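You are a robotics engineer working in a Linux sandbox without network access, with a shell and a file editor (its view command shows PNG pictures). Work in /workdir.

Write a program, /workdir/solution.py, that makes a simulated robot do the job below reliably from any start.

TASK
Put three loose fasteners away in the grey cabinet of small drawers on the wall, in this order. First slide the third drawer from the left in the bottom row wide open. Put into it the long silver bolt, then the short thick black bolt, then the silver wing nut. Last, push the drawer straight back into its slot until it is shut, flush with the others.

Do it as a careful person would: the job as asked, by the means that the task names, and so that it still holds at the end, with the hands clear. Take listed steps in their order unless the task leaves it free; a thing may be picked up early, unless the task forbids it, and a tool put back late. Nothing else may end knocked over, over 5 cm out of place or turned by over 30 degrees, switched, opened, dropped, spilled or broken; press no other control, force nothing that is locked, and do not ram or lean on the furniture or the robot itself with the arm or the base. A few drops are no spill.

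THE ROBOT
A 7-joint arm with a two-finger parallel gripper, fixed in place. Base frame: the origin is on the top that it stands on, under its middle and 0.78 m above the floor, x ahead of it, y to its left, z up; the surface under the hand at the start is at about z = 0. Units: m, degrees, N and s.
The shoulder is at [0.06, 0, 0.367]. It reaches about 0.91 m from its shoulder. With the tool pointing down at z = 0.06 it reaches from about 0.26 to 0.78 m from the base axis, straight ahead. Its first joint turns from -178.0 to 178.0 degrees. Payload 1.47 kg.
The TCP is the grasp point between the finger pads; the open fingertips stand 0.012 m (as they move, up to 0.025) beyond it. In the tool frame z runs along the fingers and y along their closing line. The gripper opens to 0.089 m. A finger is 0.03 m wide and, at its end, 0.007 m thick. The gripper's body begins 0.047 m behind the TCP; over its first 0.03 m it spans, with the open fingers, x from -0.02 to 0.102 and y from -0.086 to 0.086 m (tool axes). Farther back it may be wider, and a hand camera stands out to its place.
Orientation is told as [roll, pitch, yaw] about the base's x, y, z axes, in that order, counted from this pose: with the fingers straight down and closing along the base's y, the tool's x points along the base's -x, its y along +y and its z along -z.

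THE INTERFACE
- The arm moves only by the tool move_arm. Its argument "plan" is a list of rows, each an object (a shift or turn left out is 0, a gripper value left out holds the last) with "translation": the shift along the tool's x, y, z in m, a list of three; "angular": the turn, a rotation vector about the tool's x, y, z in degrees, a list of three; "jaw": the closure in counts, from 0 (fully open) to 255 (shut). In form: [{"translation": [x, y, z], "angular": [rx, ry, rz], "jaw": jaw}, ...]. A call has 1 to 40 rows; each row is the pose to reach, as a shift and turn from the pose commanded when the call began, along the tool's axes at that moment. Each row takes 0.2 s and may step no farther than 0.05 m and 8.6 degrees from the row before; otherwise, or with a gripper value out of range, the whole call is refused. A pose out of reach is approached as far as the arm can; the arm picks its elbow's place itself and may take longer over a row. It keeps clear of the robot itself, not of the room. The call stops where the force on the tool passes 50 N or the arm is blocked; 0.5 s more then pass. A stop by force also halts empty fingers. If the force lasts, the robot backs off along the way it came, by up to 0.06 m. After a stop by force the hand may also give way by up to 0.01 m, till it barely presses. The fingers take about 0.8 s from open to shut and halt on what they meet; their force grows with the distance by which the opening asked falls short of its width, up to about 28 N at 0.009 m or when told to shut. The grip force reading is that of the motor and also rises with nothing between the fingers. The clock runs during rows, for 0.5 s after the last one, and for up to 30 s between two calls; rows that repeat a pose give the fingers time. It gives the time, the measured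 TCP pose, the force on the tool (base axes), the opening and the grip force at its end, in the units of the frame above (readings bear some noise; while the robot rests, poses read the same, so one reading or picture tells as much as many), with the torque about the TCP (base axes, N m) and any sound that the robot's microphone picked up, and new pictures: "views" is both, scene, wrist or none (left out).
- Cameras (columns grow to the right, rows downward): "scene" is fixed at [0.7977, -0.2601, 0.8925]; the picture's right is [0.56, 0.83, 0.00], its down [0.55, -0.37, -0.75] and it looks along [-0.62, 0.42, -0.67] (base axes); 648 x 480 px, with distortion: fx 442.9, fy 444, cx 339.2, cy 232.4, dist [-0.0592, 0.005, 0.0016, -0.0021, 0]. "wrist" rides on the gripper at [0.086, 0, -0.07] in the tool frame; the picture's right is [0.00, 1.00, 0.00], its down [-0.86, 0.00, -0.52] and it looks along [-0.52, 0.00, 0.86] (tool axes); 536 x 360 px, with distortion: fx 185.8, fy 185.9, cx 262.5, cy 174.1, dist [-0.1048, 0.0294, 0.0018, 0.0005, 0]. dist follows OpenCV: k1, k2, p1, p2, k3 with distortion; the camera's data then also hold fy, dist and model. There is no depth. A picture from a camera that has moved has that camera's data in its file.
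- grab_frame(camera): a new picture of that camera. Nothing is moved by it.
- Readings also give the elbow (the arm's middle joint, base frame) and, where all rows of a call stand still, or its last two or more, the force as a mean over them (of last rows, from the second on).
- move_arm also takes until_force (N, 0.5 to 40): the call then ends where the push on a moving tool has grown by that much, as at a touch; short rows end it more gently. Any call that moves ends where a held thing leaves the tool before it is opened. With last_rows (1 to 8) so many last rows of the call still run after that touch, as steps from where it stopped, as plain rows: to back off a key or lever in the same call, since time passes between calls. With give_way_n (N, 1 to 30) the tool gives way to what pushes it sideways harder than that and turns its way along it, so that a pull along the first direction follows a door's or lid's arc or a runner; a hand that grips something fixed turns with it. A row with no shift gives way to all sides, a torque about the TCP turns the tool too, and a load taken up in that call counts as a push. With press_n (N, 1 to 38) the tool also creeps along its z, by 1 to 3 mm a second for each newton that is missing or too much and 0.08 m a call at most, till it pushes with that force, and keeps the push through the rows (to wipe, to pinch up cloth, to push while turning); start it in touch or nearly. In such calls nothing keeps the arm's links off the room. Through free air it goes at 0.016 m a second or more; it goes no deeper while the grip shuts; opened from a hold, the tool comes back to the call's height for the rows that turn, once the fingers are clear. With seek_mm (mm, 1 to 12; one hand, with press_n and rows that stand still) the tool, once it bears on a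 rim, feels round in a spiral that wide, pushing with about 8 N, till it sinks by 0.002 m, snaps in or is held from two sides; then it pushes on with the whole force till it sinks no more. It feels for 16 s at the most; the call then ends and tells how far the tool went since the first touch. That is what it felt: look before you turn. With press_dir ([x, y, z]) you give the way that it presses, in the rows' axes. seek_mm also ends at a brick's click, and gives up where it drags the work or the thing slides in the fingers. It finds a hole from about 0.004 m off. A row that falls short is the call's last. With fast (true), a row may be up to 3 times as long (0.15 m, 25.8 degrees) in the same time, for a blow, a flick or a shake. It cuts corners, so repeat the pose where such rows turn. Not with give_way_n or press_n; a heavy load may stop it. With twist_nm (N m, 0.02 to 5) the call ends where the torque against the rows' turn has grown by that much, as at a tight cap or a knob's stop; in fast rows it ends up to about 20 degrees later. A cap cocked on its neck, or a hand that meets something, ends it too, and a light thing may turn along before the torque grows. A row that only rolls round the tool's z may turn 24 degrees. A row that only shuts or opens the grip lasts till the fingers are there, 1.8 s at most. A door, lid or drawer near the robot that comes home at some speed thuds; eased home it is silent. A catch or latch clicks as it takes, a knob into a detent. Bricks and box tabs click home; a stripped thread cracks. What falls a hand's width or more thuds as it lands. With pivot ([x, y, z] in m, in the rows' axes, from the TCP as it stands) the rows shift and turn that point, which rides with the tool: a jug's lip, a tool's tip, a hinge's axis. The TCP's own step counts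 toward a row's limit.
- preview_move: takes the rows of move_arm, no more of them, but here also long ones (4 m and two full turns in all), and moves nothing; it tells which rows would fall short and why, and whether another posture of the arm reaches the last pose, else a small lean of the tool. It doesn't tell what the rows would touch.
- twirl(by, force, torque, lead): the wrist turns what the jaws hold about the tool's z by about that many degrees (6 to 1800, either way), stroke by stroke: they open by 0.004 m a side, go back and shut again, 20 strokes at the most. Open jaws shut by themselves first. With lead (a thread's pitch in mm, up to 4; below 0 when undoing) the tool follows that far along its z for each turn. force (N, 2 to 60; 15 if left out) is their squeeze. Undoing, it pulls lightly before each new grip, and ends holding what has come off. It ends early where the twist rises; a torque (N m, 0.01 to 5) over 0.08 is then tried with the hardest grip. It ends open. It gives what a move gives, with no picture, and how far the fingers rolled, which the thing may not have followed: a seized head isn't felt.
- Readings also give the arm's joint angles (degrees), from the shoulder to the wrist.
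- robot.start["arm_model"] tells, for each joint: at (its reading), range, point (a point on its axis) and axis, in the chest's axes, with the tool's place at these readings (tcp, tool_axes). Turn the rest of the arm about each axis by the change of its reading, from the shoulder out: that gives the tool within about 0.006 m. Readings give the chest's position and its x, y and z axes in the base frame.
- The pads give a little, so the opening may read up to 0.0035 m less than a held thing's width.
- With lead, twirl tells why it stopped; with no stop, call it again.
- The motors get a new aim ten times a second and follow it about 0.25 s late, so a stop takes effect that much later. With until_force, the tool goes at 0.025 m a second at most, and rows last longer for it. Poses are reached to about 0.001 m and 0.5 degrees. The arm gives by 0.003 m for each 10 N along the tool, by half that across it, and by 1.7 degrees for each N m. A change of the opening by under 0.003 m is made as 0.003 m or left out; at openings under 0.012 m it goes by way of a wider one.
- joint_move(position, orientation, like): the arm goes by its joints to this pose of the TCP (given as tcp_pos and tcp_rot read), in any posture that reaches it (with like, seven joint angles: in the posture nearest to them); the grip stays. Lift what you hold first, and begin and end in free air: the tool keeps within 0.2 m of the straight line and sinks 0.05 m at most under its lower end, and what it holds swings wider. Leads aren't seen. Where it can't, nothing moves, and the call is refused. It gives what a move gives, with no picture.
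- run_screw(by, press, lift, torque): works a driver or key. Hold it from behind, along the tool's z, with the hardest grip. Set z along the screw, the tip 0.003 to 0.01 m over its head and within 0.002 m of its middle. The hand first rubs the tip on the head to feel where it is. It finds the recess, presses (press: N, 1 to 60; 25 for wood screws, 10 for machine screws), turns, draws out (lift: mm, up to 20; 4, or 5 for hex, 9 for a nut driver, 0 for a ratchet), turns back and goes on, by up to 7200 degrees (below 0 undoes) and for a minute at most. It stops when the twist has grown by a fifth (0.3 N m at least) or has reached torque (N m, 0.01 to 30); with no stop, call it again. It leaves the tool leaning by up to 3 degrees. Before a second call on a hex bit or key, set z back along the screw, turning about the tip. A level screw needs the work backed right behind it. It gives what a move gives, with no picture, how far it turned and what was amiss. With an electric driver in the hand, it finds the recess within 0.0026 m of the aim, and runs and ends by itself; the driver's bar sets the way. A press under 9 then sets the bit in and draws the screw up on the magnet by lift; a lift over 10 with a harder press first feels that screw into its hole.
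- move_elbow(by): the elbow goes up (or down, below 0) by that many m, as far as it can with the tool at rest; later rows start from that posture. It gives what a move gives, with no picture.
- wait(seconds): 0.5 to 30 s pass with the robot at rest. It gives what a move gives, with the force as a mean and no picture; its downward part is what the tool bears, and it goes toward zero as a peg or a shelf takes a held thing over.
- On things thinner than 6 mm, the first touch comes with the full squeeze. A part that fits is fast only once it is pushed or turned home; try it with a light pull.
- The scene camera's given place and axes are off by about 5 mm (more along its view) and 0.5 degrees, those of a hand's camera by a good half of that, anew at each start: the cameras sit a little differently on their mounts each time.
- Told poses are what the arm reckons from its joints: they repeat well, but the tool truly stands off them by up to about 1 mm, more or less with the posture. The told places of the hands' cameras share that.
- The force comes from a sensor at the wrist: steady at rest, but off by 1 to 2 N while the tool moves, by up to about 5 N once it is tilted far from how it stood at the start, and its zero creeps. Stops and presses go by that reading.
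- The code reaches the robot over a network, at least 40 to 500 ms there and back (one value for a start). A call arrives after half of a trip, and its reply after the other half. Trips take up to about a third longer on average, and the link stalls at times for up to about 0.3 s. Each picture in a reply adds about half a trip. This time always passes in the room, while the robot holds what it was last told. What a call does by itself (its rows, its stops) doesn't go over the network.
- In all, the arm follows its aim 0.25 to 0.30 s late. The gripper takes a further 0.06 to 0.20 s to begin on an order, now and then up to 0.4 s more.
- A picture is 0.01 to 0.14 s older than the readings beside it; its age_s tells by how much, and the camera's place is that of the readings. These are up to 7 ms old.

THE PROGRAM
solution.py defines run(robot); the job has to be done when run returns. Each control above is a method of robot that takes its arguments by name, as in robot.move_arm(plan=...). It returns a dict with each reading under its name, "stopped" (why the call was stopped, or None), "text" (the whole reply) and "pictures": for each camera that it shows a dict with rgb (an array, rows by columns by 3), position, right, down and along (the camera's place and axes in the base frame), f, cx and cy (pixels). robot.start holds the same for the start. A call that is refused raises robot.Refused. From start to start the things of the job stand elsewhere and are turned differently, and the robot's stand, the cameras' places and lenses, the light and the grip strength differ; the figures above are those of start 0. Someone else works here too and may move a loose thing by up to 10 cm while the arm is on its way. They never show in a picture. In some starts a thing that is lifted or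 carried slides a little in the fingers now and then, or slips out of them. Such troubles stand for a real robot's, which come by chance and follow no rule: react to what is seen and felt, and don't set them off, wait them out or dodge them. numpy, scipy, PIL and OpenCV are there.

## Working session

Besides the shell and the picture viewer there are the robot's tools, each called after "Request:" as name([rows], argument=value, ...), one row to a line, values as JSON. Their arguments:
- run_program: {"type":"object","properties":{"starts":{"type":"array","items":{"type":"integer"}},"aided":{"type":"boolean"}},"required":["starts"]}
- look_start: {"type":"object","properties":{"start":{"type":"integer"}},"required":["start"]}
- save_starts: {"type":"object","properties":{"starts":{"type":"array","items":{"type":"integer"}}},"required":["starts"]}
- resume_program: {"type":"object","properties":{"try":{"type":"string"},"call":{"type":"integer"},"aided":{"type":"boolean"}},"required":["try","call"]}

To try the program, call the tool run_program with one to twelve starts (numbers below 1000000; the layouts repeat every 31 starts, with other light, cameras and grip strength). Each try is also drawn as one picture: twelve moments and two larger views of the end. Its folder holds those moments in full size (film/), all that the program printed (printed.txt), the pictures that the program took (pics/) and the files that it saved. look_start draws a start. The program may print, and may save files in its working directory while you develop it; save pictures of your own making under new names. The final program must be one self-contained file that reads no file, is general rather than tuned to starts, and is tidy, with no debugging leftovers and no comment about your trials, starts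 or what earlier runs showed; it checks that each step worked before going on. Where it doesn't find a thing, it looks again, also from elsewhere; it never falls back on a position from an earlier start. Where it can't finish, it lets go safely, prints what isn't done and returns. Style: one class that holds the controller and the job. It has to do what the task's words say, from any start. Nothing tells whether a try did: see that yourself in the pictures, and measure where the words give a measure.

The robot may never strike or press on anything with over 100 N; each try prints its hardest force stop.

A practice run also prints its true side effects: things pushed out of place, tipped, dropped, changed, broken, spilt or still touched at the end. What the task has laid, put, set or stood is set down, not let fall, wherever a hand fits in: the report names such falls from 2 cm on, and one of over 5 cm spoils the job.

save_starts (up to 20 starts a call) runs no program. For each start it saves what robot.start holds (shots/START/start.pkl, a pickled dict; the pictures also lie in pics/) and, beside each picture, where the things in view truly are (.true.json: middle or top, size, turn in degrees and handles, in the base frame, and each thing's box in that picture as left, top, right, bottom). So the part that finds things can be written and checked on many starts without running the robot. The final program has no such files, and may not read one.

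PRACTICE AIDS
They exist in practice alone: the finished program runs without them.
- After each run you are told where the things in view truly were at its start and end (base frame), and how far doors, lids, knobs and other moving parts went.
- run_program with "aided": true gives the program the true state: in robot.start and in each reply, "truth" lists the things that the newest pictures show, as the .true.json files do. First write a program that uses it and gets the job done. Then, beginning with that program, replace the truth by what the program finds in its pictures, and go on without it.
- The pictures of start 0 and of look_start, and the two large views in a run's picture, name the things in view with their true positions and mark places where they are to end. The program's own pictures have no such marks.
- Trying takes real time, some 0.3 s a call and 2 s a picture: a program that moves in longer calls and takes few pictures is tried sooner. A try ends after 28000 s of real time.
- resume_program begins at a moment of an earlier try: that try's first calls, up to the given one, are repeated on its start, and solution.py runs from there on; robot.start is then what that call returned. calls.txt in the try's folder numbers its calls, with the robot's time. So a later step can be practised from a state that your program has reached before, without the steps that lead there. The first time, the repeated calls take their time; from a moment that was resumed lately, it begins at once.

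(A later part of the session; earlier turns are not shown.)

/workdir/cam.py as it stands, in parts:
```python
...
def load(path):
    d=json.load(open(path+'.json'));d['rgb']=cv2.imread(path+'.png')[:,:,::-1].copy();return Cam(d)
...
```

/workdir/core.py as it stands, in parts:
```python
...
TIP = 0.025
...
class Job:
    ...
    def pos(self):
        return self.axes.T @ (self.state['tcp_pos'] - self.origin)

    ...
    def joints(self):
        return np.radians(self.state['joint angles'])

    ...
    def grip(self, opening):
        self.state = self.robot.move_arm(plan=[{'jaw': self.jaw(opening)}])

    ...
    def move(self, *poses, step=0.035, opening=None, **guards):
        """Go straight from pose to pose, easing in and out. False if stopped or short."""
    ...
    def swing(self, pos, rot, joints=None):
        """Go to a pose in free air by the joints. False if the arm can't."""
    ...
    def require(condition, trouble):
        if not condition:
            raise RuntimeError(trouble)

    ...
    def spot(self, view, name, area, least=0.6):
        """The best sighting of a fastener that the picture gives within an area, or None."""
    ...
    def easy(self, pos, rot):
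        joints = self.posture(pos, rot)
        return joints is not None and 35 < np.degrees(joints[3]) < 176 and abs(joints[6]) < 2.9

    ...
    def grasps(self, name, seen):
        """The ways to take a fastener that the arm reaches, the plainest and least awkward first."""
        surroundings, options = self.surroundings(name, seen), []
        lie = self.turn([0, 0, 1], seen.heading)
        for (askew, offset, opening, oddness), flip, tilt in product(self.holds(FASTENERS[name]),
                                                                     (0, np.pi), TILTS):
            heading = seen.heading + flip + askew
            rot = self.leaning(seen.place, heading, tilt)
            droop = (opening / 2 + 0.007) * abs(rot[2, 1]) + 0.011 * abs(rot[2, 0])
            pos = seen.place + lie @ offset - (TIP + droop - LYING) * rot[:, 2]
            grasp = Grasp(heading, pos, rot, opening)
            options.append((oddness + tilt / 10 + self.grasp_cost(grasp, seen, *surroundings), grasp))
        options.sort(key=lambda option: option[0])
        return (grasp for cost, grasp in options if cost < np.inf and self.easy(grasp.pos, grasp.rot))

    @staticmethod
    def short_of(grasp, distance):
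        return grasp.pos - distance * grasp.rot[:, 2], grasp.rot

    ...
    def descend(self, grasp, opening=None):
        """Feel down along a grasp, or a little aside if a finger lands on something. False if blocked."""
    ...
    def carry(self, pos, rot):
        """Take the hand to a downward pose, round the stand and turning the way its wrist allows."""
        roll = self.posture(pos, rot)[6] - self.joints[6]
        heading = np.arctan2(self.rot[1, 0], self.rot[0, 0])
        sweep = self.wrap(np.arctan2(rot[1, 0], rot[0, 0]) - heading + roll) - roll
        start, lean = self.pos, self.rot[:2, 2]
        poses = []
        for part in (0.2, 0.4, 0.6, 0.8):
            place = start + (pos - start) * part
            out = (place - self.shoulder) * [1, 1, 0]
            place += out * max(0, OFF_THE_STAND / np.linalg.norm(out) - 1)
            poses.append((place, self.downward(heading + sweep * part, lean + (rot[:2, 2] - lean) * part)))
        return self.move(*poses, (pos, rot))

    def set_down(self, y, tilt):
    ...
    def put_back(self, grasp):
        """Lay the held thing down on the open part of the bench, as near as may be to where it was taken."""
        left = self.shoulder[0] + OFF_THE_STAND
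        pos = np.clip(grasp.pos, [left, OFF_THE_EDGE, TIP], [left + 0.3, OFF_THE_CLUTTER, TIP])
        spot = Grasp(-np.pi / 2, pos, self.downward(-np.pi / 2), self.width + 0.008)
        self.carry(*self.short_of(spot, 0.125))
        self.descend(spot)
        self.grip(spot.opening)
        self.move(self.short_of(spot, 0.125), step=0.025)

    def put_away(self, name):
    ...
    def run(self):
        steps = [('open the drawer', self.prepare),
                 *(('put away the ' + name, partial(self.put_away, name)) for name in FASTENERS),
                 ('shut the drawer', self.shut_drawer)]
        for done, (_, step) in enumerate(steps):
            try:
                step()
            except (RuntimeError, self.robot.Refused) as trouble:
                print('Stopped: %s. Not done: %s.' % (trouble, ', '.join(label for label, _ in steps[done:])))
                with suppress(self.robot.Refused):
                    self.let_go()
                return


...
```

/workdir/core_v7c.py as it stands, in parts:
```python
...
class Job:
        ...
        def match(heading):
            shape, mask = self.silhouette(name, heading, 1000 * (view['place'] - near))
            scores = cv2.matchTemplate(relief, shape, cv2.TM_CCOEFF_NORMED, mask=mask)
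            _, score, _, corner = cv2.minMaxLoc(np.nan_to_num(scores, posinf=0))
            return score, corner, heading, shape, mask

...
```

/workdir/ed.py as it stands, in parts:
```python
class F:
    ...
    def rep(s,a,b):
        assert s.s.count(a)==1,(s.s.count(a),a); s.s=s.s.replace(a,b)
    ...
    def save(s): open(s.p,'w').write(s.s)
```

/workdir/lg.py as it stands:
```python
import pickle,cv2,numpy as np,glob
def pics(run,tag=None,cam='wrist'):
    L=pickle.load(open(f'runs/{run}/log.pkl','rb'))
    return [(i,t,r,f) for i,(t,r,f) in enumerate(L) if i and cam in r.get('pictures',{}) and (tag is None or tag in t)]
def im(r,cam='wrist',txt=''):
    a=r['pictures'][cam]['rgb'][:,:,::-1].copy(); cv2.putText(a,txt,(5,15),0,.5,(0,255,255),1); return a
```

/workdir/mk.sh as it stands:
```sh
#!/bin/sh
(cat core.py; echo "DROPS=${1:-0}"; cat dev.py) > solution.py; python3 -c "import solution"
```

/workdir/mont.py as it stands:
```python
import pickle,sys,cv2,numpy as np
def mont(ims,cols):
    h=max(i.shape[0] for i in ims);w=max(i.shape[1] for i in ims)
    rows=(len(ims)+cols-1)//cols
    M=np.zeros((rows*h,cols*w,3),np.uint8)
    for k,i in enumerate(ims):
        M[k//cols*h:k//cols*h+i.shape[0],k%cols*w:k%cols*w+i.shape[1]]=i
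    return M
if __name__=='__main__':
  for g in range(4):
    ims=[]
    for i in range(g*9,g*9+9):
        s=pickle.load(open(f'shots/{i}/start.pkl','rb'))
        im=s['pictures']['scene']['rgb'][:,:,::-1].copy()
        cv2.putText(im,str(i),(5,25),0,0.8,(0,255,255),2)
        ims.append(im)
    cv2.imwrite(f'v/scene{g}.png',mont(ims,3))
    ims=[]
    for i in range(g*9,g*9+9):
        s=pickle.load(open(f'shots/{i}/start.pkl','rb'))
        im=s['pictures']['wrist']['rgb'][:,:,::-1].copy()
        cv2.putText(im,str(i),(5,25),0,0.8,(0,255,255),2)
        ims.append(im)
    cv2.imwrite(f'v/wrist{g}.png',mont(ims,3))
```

```bash
cd /workdir && grep -n "PICK long" runs/034_start173/dev.txt; sed -n 38,75p runs/034_start173/dev.txt | cut -c1-230; echo; grep -n "PICK long" runs/034_start18/dev.txt; sed -n 38,92p runs/034_start18/dev.txt | cut -c1-230
```

```text
44:    PICK long bolt [-171. -610.   29.] 285 open 71
58:    PICK long bolt [ -41. -566.   25.] 195 open 36
 35 approach                 j t97 [-152.6 -621.2  150.1] F [0.2 0.1 0.1] w88.8 [-97 -23  -4 172  -2  40 -69] g0  
    SPOT long bolt  (array([-172., -611.]), 195) err side 1.7 along -7.7 dh 2 3 [('l', 0.81, [-172, -611]), ('b', 0.32, [-135, -597]), ('w', 0.62, [-152, -604])]
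    REACH False tilt 4 clear 0.010
    REACH False tilt 4 clear 0.010
    REACH False tilt 4 clear 0.010
    REACH True tilt 12 clear 0.014
    PICK long bolt [-171. -610.   29.] 285 open 71
 41 pick>descend             m t105 [-159.3 -629.8  137.1] F [0. 0. 0.] w70.8 [-112  -15   10  168    4   39   14] g0  
 42 pick>descend             m t110 [-167.8 -614.4   53.6] F [-0.1 -0.1  0.1] w70.8 [-111    8    7  170   -5   14   20] g0  
 43 pick>descend             m t113 [-171.5 -608.7   23.3] F [-0.5  0.1  2. ] w71.2 [-109   18    1  169  -14    5   26] g0 stopped in row 14: TOUCH 
 44 pick>pick                m t115 [-171.5 -608.8   28.4] F [ 0.1  0.1 -0.1] w70.8 [-109   16    2  169  -13    7   26] g0  
 45 pick>grip                m t117 [-171.9 -608.8   28.5] F [0.  0.1 0.2] w57.2 [-110   16    2  169  -13    6   25] g28  
 46 pick>lift                m t120 [  19.  -552.3   69.5] F [-0.1  0.1 -0.1] w16.8 [-83  12  13 159 -15  10  66] g2 stopped in row 10: the held thing left the tool 
    HELD False 16.8
 47 search>grip              m t122 [  19.1 -552.3   69.3] F [-0.1  0.   0.1] w88.8 [-83  12  13 159 -15  10  65] g0  
 48 approach>search          j t124 [  80.  -489.5  250.5] F [0.1 0.4 0. ] w88.8 [-54 -15   1 146   0  49  82] g0  
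    SPOT long bolt  (array([ -41., -562.]), 198) err side -0.8 along -0.5 dh 6 8 [('l', 0.83, [-41, -562]), ('w', 0.57, [-22, -554]), ('l', 0.35, [232, -544])]
 50 approach                 j t129 [ -46.4 -563.4  150.3] F [-0.1 -0.1 -0.1] w88.8 [-73 -19   0 171   0  28 134] g0  
    SPOT long bolt  (array([ -36., -565.]), 195) err side -4.2 along -4.8 dh 3 6 [('l', 0.85, [-36, -565]), ('w', 0.52, [-12, -558]), ('l', 0.86, [-36, -565]), ('w', 0.37, [-49, -569])]
    REACH True tilt 0 clear 0.049
    PICK long bolt [ -41. -566.   25.] 195 open 36
 53 pick>descend             m t133 [ -39.9 -566.8  134.4] F [0.  0.1 0. ] w35.6 [-73 -13   0 170   0  24 136] g0  
 54 pick>descend             m t138 [ -41.2 -566.4   50.3] F [0.1 0.2 0.2] w35.6 [-74  13   0 168   0  -1 137] g0  
 55 pick>descend             m t141 [ -41.1 -566.2   24.7] F [0.1 0.1 0.1] w35.6 [-73  21   0 166   0  -7 136] g0 stopped in row 11: TOUCH 
 56 pick>pick                m t143 [ -41.2 -566.3   25.8] F [-0.3  0.   0. ] w35.6 [-73  21   0 166   0  -6 136] g0  
 57 pick>grip                m t144 [ -41.2 -566.4   26.8] F [-0.1  0.2  0. ] w10.0 [-73  21   0 166   0  -6 136] g28  
 58 pick>lift                m t147 [  23.9 -549.7  149.6] F [ 0.   0.3 -0.4] w10.0 [-61  -7  -4 159  -1  28 146] g28  
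    HELD True 10.0
 59 carry                    m t151 [  -0.2 -240.3  345.3] F [ 0.   0.1 -0.4] w10.0 [-26 -30  11 143  14  64 113] g28  
 60 set_down                 m t154 [ -0.9 -81.4 344.9] F [-0.1  0.2 -0.3] w10.0 [-20 -13  22 130  20  52 125] g28  
 61 set_down                 m t158 [ -0.3 -46.4 275.2] F [-0.1  0.1 -0.3] w10.0 [-18  -2  25 132  18  38 129] g28  
 62 set_down                 m t161 [ -0.  -45.9 264.7] F [-0.4  0.2  0.5] w10.0 [-18  -1  25 133  17  36 130] g28 stopped in row 9: TOUCH 
 63 set_down>grip            m t163 [  0.1 -46.  264.6] F [-0.1  0.2  0.1] w14.4 [-18  -1  25 133  17  36 130] g0  
 64 set_down                 m t166 [ -0.4 -82.1 345. ] F [ 0.   0.  -0.2] w14.4 [-19 -13  21 131  20  52 125] g0  
 65 drawer_gain>drawer_gain  m t168 [  0.4 -81.8 345.2] F [-0.1  0.2  0. ] w88.8 [-20  -9  24 124  10  58 134] g0  
 67 drawer_gain>drawer_gain  m t171 [  -1.  -240.3  344.3] F [-0.2  0.2  0. ] w88.8 [-24 -30  10 143  14  64 113] g0  
    GAIN 534 [('bolt', [3, -40, 240], -95, 0), ('black', [165, -591, 8], 53, 0), ('wing ', [209, -548, 10], 163, 0)]
 68 search>grip              m t172 [  -1.  -240.   344.3] F [-0.1  0.   0. ] w88.8 [-24 -30  10 143  14  64 113] g0  

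56:    PICK long bolt [-170. -609.   27.] 360 open 41
70:    PICK long bolt [-136. -584.   27.] 360 open 36
    SPOT long bolt  (array([-170., -612.]), 195) err side 5.1 along 4.9 dh 2 7 [('l', 0.79, [-170, -612]), ('b', 0.35, [-130, -596]), ('w', 0.69, [-151, -605]), ('l', 0.34, [234, -551])]
 36 approach                 j t86 [-161.  -624.7  151.4] F [0.1 0.1 0.1] w88.4 [-101  -24   -2  172   -2   40   18] g0  
    SPOT long bolt  (array([-164., -611.]), 198) err side 0.2 along 4.0 dh 5 6 [('l', 0.9, [-164, -611]), ('w', 0.6, [-154, -609]), ('l', 0.9, [-164, -611]), ('w', 0.63, [-172, -615])]
    REACH False tilt 0 clear 0.010
    REACH False tilt 4 clear 0.015
    REACH False tilt 4 clear 0.011
    REACH False tilt 0 clear 0.010
    REACH False tilt 0 clear 0.009
    REACH False tilt 4 clear 0.011
    REACH False tilt 4 clear 0.015
    REACH False tilt 4 clear 0.014
    REACH False tilt 0 clear 0.009
 47 approach                 j t93 [-150.6 -624.2  148.8] F [0.5 0.2 0. ] w88.4 [-98 -22  -4 171  -2  38 -87] g0  
    SPOT long bolt  (array([-166., -607.]), 195) err side -0.7 along -0.9 dh 2 6 [('l', 0.82, [-166, -607]), ('w', 0.57, [-146, -602]), ('l', 0.8, [-166, -607]), ('w', 0.42, [-169, -608])]
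    REACH False tilt 4 clear 0.011
    REACH False tilt 4 clear 0.010
    REACH False tilt 4 clear 0.011
    REACH True tilt 4 clear 0.011
    PICK long bolt [-170. -609.   27.] 360 open 41
 53 pick>descend             m t100 [-166.1 -616.   136.9] F [-0.5 -0.1 -0.1] w40.9 [-103  -26    1  177    0   33  -58] g0  
 54 pick>descend             m t105 [-168.6 -611.1   51.8] F [-0.1  0.1 -0.1] w40.9 [-101    8   -3  177   -6    0  -54] g0  
 55 pick>descend             m t108 [-170.2 -609.5   23.2] F [-0.1  0.1  0.9] w40.9 [-102   20   -3  174   -7  -10  -54] g0 stopped in row 13: TOUCH 
 56 pick>pick                m t110 [-170.4 -609.2   24.5] F [ 0.1 -0.1 -0.3] w40.9 [-102   19   -3  174   -7   -9  -54] g0  
 57 pick>grip                m t111 [-170.2 -611.2   26.1] F [-1.1 -2.7  4.1] w9.5 [-101   18   -4  174   -6   -9  -54] g27  
 58 pick>lift                m t113 [ -79.9 -580.3   59.9] F [ 0.3 -0.  -0.1] w0.0 [-90   8   8 171  -2   4 -35] g17 stopped in row 6: the held thing left the tool 
    HELD False 0.0
 59 search>grip              m t115 [ -79.6 -580.    59.7] F [ 0.1 -0.   0.1] w88.4 [-90   8   8 171  -2   4 -35] g0  
 60 approach>search          j t118 [  80.2 -490.1  249.9] F [-0.2  0.1 -0.1] w88.4 [-54 -15   1 146   0  49  82] g0  
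    SPOT long bolt  (array([-136., -586.]), 180) err side 5.2 along 2.9 dh 1 9 [('l', 0.83, [-136, -586]), ('b', 0.45, [-98, -578]), ('w', 0.5, [-114, -586]), ('l', 0.38, [233, -551])]
 62 approach                 j t124 [-128.3 -600.1  150.2] F [ 0.3 -0.3  0.3] w88.4 [-90 -24  -3 172  -2  39 -46] g0  
    SPOT long bolt  (array([-132., -583.]), 180) err side -0.1 along -1.1 dh 1 3 [('l', 0.86, [-132, -583]), ('w', 0.47, [-111, -581])]
    REACH True tilt 4 clear 0.017
    PICK long bolt [-136. -584.   27.] 360 open 36
 65 pick>descend             m t128 [-130.9 -588.9  136.6] F [-0.3  0.3  0.1] w36.0 [-89 -26  -2 177  -2  32 -44] g0  
 66 pick>descend             m t133 [-134.5 -584.8   52. ] F [ 0.   0.3 -0.2] w36.0 [-90   8   0 176   2   0 -46] g0  
 67 pick>descend             m t136 [-136.4 -583.7   26.4] F [0.1 0.1 0.8] w36.4 [-91  18   0 175   1  -9 -46] g0 stopped in row 11: TOUCH 
 68 pick>pick                m t137 [-136.3 -583.9   27.2] F [ 0.1  0.3 -0.2] w36.4 [-91  18   0 175   1  -8 -46] g0  
 69 pick>grip                m t139 [-136.4 -583.9   27.1] F [ 0.4  0.1 -0.3] w9.5 [-91  18   0 175   1  -8 -46] g27  
 70 pick>lift                m t142 [  24.4 -550.   152. ] F [ 0.1 -0.  -0.9] w9.5 [-65  -7   0 159   1  28 -21] g27  
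    HELD True 9.5
 71 carry                    m t146 [   0.5 -239.6  344.3] F [ 0.1  0.6 -0.6] w9.5 [-59 -38  38 141  32  72  97] g26  
 72 set_down                 m t149 [ -0.3 -82.2 346.1] F [ 0.4  0.1 -0.4] w9.5 [-60 -24  57 129  38  60 112] g27  
 73 set_down                 m t154 [  0.3 -46.  275. ] F [ 0.4  0.5 -0.3] w9.5 [-74  -9  79 131  30  41 120] g27  
 74 set_down                 m t156 [  0.6 -45.9 266.1] F [0.  0.4 1.1] w9.5 [-77  -7  83 132  27  39 122] g27 stopped in row 8: TOUCH 
 75 set_down>grip            m t157 [  0.6 -45.9 266.1] F [-0.2  0.9  0.5] w13.7 [-77  -7  83 132  27  39 122] g0  
 76 set_down                 m t161 [  0.3 -82.  344.7] F [0.4 0.6 0.2] w13.7 [-60 -24  57 129  38  59 112] g0  
 77 drawer_gain>drawer_gain  m t162 [ -0.8 -82.3 345.2] F [0.7 0.6 0.2] w88.7 [-65 -22  64 124  28  63 120] g0  
 79 drawer_gain>drawer_gain  m t165 [  -0.  -240.1  345.1] F [0.1 0.1 0.2] w88.7 [-58 -38  37 141  31  71  98] g0  
    GAIN 403 [('bolt', [1, -45, 240], 90, 0), ('black', [165, -591, 8], 53, 0), ('wing ', [209, -547, 10], 163, 0)]
 80 search>grip              m t166 [  -0.1 -239.8  345.1] F [ 0.2  0.1 -0.1] w88.7 [-58 -38  37 141  31  71  98] g0  
 81 approach>search          j t168 [  79.9 -489.4  251. ] F [-0.1  0.2 -0.1] w88.7 [-54 -15   1 146   0  49  82] g0  
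    SPOT black bolt  None  11 []
 83 approach>search          j t173 [ 259.9 -470.1  199.8] F [-0.3 -0.1 -0.2] w88.7 [-50  22   2 111  -1  48  87] g0  
    SPOT black bolt  (array([ 167., -592.]), 51) err side -2.3 along 1.1 dh -2 13 [('b', 0.88, [167, -592])]
 85 approach                 j t178 [ 167.  -591.4  149.8] F [-0.1 -0.1  0.5] w88.7 [-63  16  -1 129   1  35 110] g0  
```

```bash
cd /workdir && cat > t51.py <<'E'
import glob,re,sys,numpy as np,pickle
n=0
for f in sorted(glob.glob('runs/*/dev.txt')):
    if int(f[5:8])<int(sys.argv[1]): continue
    n+=1; prev=None; out=[]
    for l in open(f):
        m=re.match(r'\s*(\d+) (\S*) +([mj]) t\d+ \[(.*?)\] F \[.*?\] w\S+ \[(.*?)\]',l)
        if not m: continue
        q=np.array(m[5].split(),float)
        odd=abs(q[2])>45 and not any(k in m[2] for k in ('open_drawer','shut','face','find','aloft'))
        if odd and not prev: out.append('   %s %s [%s] q%s from %s'%(m[1],m[2],' '.join(m[4].split()),q.astype(int).tolist(),last.astype(int).tolist()))
        if 'leant' in l and not any('leant' in o for o in out): out.append('   %s %s %s'%(m[1],m[2],l[l.index('leant')-14:].strip()))
        prev=odd; last=q
    if out: print(f[5:-8]); print('\n'.join(out[:5]))
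print(n)
s=pickle.load(open('runs/034_start24/log.pkl','rb'))[0][1]; print(s['arm_model']['range'])
E
python3 t51.py 10 | cut -c1-200 | tail -70; head -5 runs/029_*/calls.txt | head -8
```

```text
011_start18
   33 carry [0.2 -240.3 344.9] q[-76, -49, 48, 140, 43, 80, 87] from [-97, -21, -5, 171, -3, 38, -70]
013_start13
   161 drawer_gain>drawer_gain [97.6 -172.4 242.7] q[-51, 40, 48, 89, -30, 62, -172] from [-35, 38, 29, 88, -19, 56, -170]
014_start18
   43 carry [-1.5 -240.4 344.6] q[-77, -50, 48, 140, 43, 81, 86] from [-100, -23, -2, 171, -1, 40, -70]
014_start25
   59 set_down [-1. -45.8 275.4] q[-47, -4, 53, 132, 20, 39, 127] from [-46, -18, 45, 130, 29, 55, 118]
   63 drawer_gain>drawer_gain [-0.8 -82.2 344.8] q[-47, -13, 49, 124, 18, 60, 128] from [-44, -18, 44, 130, 29, 54, 118]
016_start3
   44 carry>carry [1.3 -226.4 344.9] q[-8, -36, 53, 132, 30, 74, 102] from [-21, -29, -3, 175, -2, 42, -52]
016_start6
   1 find_cabinet ) the forearm leant on something, up to 4 N
028_start158
   46 set_down [0.3 -81.3 345.3] q[-18, -21, 74, 122, 35, 55, 129] from [-4, -41, 45, 139, 36, 71, 113]
   67 set_down [0.7 -81.8 345.2] q[20, 4, 46, 111, -2, 64, 157] from [21, -30, 26, 141, 21, 63, 126]
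030_start173
   64 set_down [0.1 -46.2 275.2] q[-39, -3, 46, 132, 19, 38, 128] from [-39, -16, 40, 130, 26, 54, 121]
034_start0
   88 set_down [0.2 -82.2 344.2] q[-1, -7, 55, 120, 12, 58, 138] from [3, -32, 32, 140, 25, 66, 111]
034_start158
   46 set_down [-0.1 -81.9 345.] q[-14, -17, 71, 123, 31, 53, 132] from [0, -39, 43, 140, 34, 70, 114]
   67 set_down [-0.1 -82. 344.2] q[18, 4, 48, 111, -3, 64, 158] from [20, -31, 27, 141, 22, 63, 126]
034_start18
   72 set_down [-0.3 -82.2 346.1] q[-60, -24, 57, 129, 38, 60, 112] from [-59, -38, 38, 141, 32, 72, 97]
034_start24
   41 pick>lift [-156.3 -503.2 149.2] q[-22, 41, -94, 154, -124, -50, 136] from [-90, 20, -13, 175, -16, -16, 34]
   45 put_back>descend the upper arm leant on something, up to 6 N
66
[[-175.0, 175.0], [-116.0, 118.0], [-175.0, 175.0], [-3.0, 181.0], [-175.0, 175.0], [-95.0, 178.0], [-175.0, 175.0]]
1 1.4 s move_arm
2 1.5 s grab_frame
3 12.2 s joint_move
4 12.3 s grab_frame
5 15.9 s grab_frame
```

```bash
cd /workdir && cat ed.py && head -4 runs/016_start6/dev.txt | cut -c1-260 && cat > edit13.py <<'E'
from ed import F
f=F('core.py')
f.rep('''        return (grasp for cost, grasp in options if cost < np.inf and self.easy(grasp.pos, grasp.rot))
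''','''        return (grasp for cost, grasp in options
                if cost < np.inf and all(self.easy(*self.short_of(grasp, up)) for up in (0.09, 0)))
''')
f.rep('''        """Take the hand to a downward pose, round the stand and turning the way its wrist allows."""
        roll''','''        """Take the hand to a downward pose, round the stand and turning the way its wrist allows.

        If the wrist has flipped over, or the arm falls short, it goes by its joints instead.
        """
        if abs(self.joints[4]) > np.pi / 2:
            return self.swing(pos, rot)
        roll''')
f.rep('''        return self.move(*poses, (pos, rot))
''','''        return self.move(*poses, (pos, rot)) or (not self.state['stopped'] and self.swing(pos, rot))
''')
f.rep('''        self.descend(spot)
        self.grip(spot.opening)
''','''        self.descend(spot)
        self.require(self.pos[2] < TIP + 0.05 or not self.holding, 'there is no room on the bench')
        self.grip(spot.opening)
''')
f.rep('''with suppress(self.robot.Refused):''','''with suppress(RuntimeError, self.robot.Refused):''')
f.save()
E
python3 edit13.py; python3 -c "import core"; cat t50.py; cat t25.py
```

```text
class F:
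    def __init__(s,p): s.p=p; s.s=open(p).read()
    def rep(s,a,b):
        assert s.s.count(a)==1,(s.s.count(a),a); s.s=s.s.replace(a,b)
    def between(s,a,b,new):
        i=s.s.index(a); j=s.s.index(b,i); s.s=s.s[:i]+new+s.s[j:]
    def save(s): open(s.p,'w').write(s.s)
  1 find_cabinet             m t2 [-142.3  440.1  535. ] F [-0.3  0.2  0. ] w88.7 [ 63  10  59  76  -8  99 -59] g0 stopped in row 4: the arm was blocked (arm near the robot's body) the forearm leant on something, up to 4 N
    GRID 0.37 err [ 19.5 -19.2] yaw 0.00
  3 find_cabinet             j t8 [-30.2 430.9 552.4] F [-0.6  0.5  0.6] w88.7 [ 67   3  41  76  -9 107 -90] g0 the arm was blocked (arm near the robot's body) 
    GRID 0.18 err [ 7.3 -7.1] yaw 0.00
from t25 import *
def draw(a,p,g,col,n,k):
    for side in (1,-1):
        P=np.array([[x,side*(g.opening/2+y),core.TIP-core.LYING] for x,y in ((-.015,0),(.015,0),(.015,.007),(-.015,.007))])@g.rot.T+g.pos
        cv2.polylines(a,[np.int32(np.c_[(P[:,0]*1e3-p[0]+n+.5)*k,(n+.5-(P[:,1]*1e3-p[1]))*k])],True,col,1)
ims=[]
for run,n,name in (('033_start18',57,'long bolt'),('033_start21',62,'long bolt'),('033_start9',59,'long bolt'),('033_start22',112,'black bolt'),('033_start27',75,'long bolt'),('033_start26',62,'long bolt'),('033_start26',242,'wing nut'),('030_start21',98,'black bolt'),('033_start16',148,'wing nut'),('033_start21',501,'wing nut')):
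    j,L=job(run); N=list(core.FASTENERS); j.loose=N[N.index(name):]
    j.state=[r for t,r,f in L[:n+1] if 'tcp_pos' in r][-1]
    if run=='033_start18': s=j.spot(view(j,L[n][1]),name,core.CLEAR_STRIP)
    else:
        OV=[view(j,r) for t,r,f in L[1:] if r.get('pictures') and t==''][:3]
        V=[view(j,r) for t,r,f in L[1:n+1] if r.get('pictures') and 'search_changes' in t][-3:]
        j.overviews=dict(enumerate(OV)); j.survey=lambda p:enumerate(V); s=j.search_changes(name)
    p=s.place[:2]*1e3; a=crop(j,s.view,p,n=60,k=2); print(run,name,s.place*1e3,s.on_bench,end=' | ')
    for col in ((0,0,255),(0,255,255),(255,0,0)):
        g=next(iter(j.choices(name,s,False)),[None])[0]
        if g is None: print('none',end=''); break
        print('h%.0f o%.0f t%.0f lop%.2f c%.0f'%(np.degrees(g.heading)%360,g.opening*1e3,np.degrees(np.arccos(min(1,-g.rot[2,2]))),g.rot[2,1],1e3*j.plate_clearance(g.pos,g.rot)),end='; ')
        if col[0]==0: draw(a,p,g,col,60,2)
        j.failed.append(g); j.blocked=True
    print(); ims.append(a)
cv2.imwrite('v/a.png',mont(ims,5))
from lg import *
import core
from mont import mont
np.set_printoptions(suppress=True,linewidth=200,precision=0)
def job(run):
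    L=pickle.load(open(f'runs/{run}/log.pkl','rb'))
    class R:
        start=L[0][1]
        def grab_frame(s,camera): return s.rep
    j=core.Job(R()); j.origin,j.axes=L[-1][2]
    return j,L
def view(j,r):
    j.robot.rep=r; return j.look(hide_fingers=True)
def crop(j,v,p,n=100,k=2):
    top=np.nan_to_num(j.top_view(v,np.r_[p[0]/1e3-n/1e3,p[1]/1e3-n/1e3,.008],(2*n+1,2*n+1)))
    return np.ascontiguousarray((cv2.resize(top,None,fx=k,fy=k,interpolation=cv2.INTER_CUBIC).clip(0,170)[::-1,:,::-1]*1.5).astype(np.uint8))
if __name__=='__main__':
    ims=[]
    j,L=job('015_start31')
    P=[r for t,r,f in L[1:] if r.get('pictures') and 'search_strip' in t]
    for r in P[4:7]:
        v=view(j,r); s=j.spot(v,'long bolt',core.CLEAR_STRIP); print(v['place']*1e3,s and (s.score*100,s.place*1e3))
        ims.append(crop(j,v,(-212,-466)))
    for run,p in (('015_start31',(55,-259)),('015_start26',(150,-330)),('015_start33',(200,-320))):
        j,L=job(run)
        Q=[r for t,r,f in L[1:] if r.get('pictures') and 'search_ch' in t]
        ims.append(crop(j,view(j,Q[1]),p))
    cv2.imwrite('v/a.png',mont(ims,3))
```

```bash
cd /workdir && ls -d runs/*start6 runs/*start68 runs/*start37 runs/*start161 2>/dev/null; for r in runs/*start6; do echo $r; head -12 $r/dev.txt | cut -c1-220; done; diff <(sed -n '/def turn_aloft/,/def face_drawer/p' core_v3.py) <(sed -n '/def turn_aloft/,/def face_drawer/p' core.py); grep -l "blocked" runs/*/dev.txt
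```

```text
runs/009_start6
runs/016_start6
runs/017_start68
runs/018_start68
runs/027_start161
runs/009_start6
  1 find_cabinet             m t4 [-75.9 298.3 539.4] F [ 0.1  0.4 -0.1] w88.7 [ 33  58 139 101 -41 122 -17] g0  
    GRID 0.18 err [ 27.6 -25.3] yaw 0.00
  3 find_cabinet             j t6 [-76.2 298.8 539.2] F [0.1 0.5 0.1] w88.7 [ 33  58 139 101 -41 122 -17] g0 the arm was blocked (arm near the robot's body) 
    GRID 0.12 err [ 7.3 -7.1] yaw 0.00
    GRID 0.17 err [ 27.6 -25.3] yaw 0.00
    FRAME err [ 27.6 -25.3] yaw 0.00
  6 face_drawer              j t13 [   0.5 -180.7  360.3] F [0.4 2.5 0.5] w88.7 [  69   20   -7  109   91   69 -127] g0  
    GRID 0.25 err [ 3.8 -2.2] yaw 0.00
    GRID 0.29 err [ 3.  -2.1] yaw 0.75
    FRAME err [ 3.  -2.1] yaw 0.75
  8 open_drawer              m t16 [ -1.  -64.6 263.1] F [0.1 2.5 0.3] w0.0 [  76   39    2   99  106   60 -139] g22  
  9 open_drawer              m t20 [ -0.1 -43.8 264.4] F [0.3 2.  0.5] w0.0 [  77   40    3   96  107   58 -138] g22 stopped in row 14: TOUCH 
runs/016_start6
  1 find_cabinet             m t2 [-142.3  440.1  535. ] F [-0.3  0.2  0. ] w88.7 [ 63  10  59  76  -8  99 -59] g0 stopped in row 4: the arm was blocked (arm near the robot's body) the forearm leant on something, up to 4
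    GRID 0.37 err [ 19.5 -19.2] yaw 0.00
  3 find_cabinet             j t8 [-30.2 430.9 552.4] F [-0.6  0.5  0.6] w88.7 [ 67   3  41  76  -9 107 -90] g0 the arm was blocked (arm near the robot's body) 
    GRID 0.18 err [ 7.3 -7.1] yaw 0.00
    GRID 0.32 err [ 19.5 -19.2] yaw 0.00
    FRAME err [ 19.5 -19.2] yaw 0.00
  6 face_drawer              j t18 [   0.3 -179.9  359.1] F [0.2 2.8 0.4] w88.7 [  69   20   -6  110   91   68 -127] g0  
    GRID 0.34 err [3.5 0.6] yaw 1.00
    FRAME err [3.5 0.6] yaw 1.00
  8 open_drawer              m t21 [  0.4 -69.5 264.4] F [0.1 2.8 0.1] w0.0 [  77   38    0   99  107   62 -139] g22  
  9 open_drawer              m t25 [  0.  -46.3 265.1] F [0.4 2.  0.7] w0.0 [  78   40    1   96  108   59 -138] g22 stopped in row 15: TOUCH 
    FRAME err [3.5 1.3] yaw 1.00
0a1,25
>     def turn_aloft(self, azimuth):
>         """Turn about the stand with the arm folded high, clear of the cabinet and the wall."""
>         joints = np.radians([np.clip(np.degrees(azimuth), -90, 100), -28, 0, 113, 0, 63, -165])
>         return self.swing(*self.forward(joints)[:2], joints)
> 
>     def find_cabinet(self):
>         """Look round till the cabinet is made out, then turn towards it and see it again."""
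>         def search(*cameras):
>             return max((self.match_grid(self.look(camera), np.radians(np.arange(-180, 180, 3)),
>                                         SHOULDER, (-0.6, 0.7), (0.3, 0.8)) for camera in cameras),
>                        key=lambda found: found[0])
> 
>         self.shift(z=max(0, 0.6 - self.pos[2]))
>         score, _, guess = search('scene')
>         for elsewhere in np.radians([45, -10, 95, 20, -60, -35, 70, 0]):
>             if score > 0.1 and self.turn_aloft(np.arctan2(guess[1], guess[0] - SHOULDER[0])):
>                 score, yaw, place = search('wrist', 'scene')
>                 if score > 0.15 and np.linalg.norm(place - guess) < 0.25:
>                     self.set_frame(yaw, place)
>                     return
>             self.turn_aloft(elsewhere)
>             score, _, guess = search('wrist', 'scene')
>         raise RuntimeError('the cabinet was not found')
> 
>     def face_drawer(self):
runs/009_start6/dev.txt
runs/016_start6/dev.txt
```

```bash
cd /workdir && cp core.py core_v7d.py && python3 t50.py && ./mk.sh "(1,1,1)" && echo ok
```

```text
033_start18 long bolt [-168. -529.    0.] True | h297 o71 t29 lop0.19 c10; h297 o71 t29 lop0.19 c10; h342 o52 t35 lop-0.21 c7; 
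033_start21 long bolt [ -38. -311.   16.] False | h234 o46 t0 lop0.00 c171; h189 o52 t0 lop0.00 c182; h249 o41 t0 lop0.00 c174; 
033_start9 long bolt [ -33. -284.   16.] False | h234 o18 t0 lop0.00 c264; h234 o24 t4 lop-0.03 c259; h234 o18 t0 lop0.00 c264; 
033_start22 black bolt [-134. -227.   16.] False | h252 o44 t0 lop0.00 c192; h252 o54 t0 lop0.00 c192; h252 o44 t0 lop0.00 c195; 
033_start27 long bolt [  10. -299.    0.] True | h354 o71 t0 lop0.00 c334; h354 o71 t4 lop-0.03 c322; h354 o71 t0 lop0.00 c334; 
033_start26 long bolt [   5. -222.    0.] True | h264 o18 t0 lop0.00 c246; h264 o18 t0 lop0.00 c253; h264 o18 t0 lop0.00 c240; 
033_start26 wing nut [ 110. -321.    0.] False | h267 o51 t0 lop0.00 c311; h252 o46 t0 lop0.00 c289; h282 o36 t0 lop0.00 c312; 
030_start21 black bolt [ 172. -248.    0.] True | h21 o70 t0 lop0.00 c416; h21 o60 t0 lop0.00 c416; h21 o70 t0 lop0.00 c416; 
033_start16 wing nut [  27. -263.    0.] True | h9 o41 t0 lop0.00 c337; h264 o51 t0 lop0.00 c312; h9 o41 t0 lop0.00 c337; 
033_start21 wing nut [ 135. -322.    0.] False | h270 o36 t0 lop0.00 c349; h270 o46 t0 lop0.00 c349; h270 o24 t0 lop0.00 c349; 
ok
```

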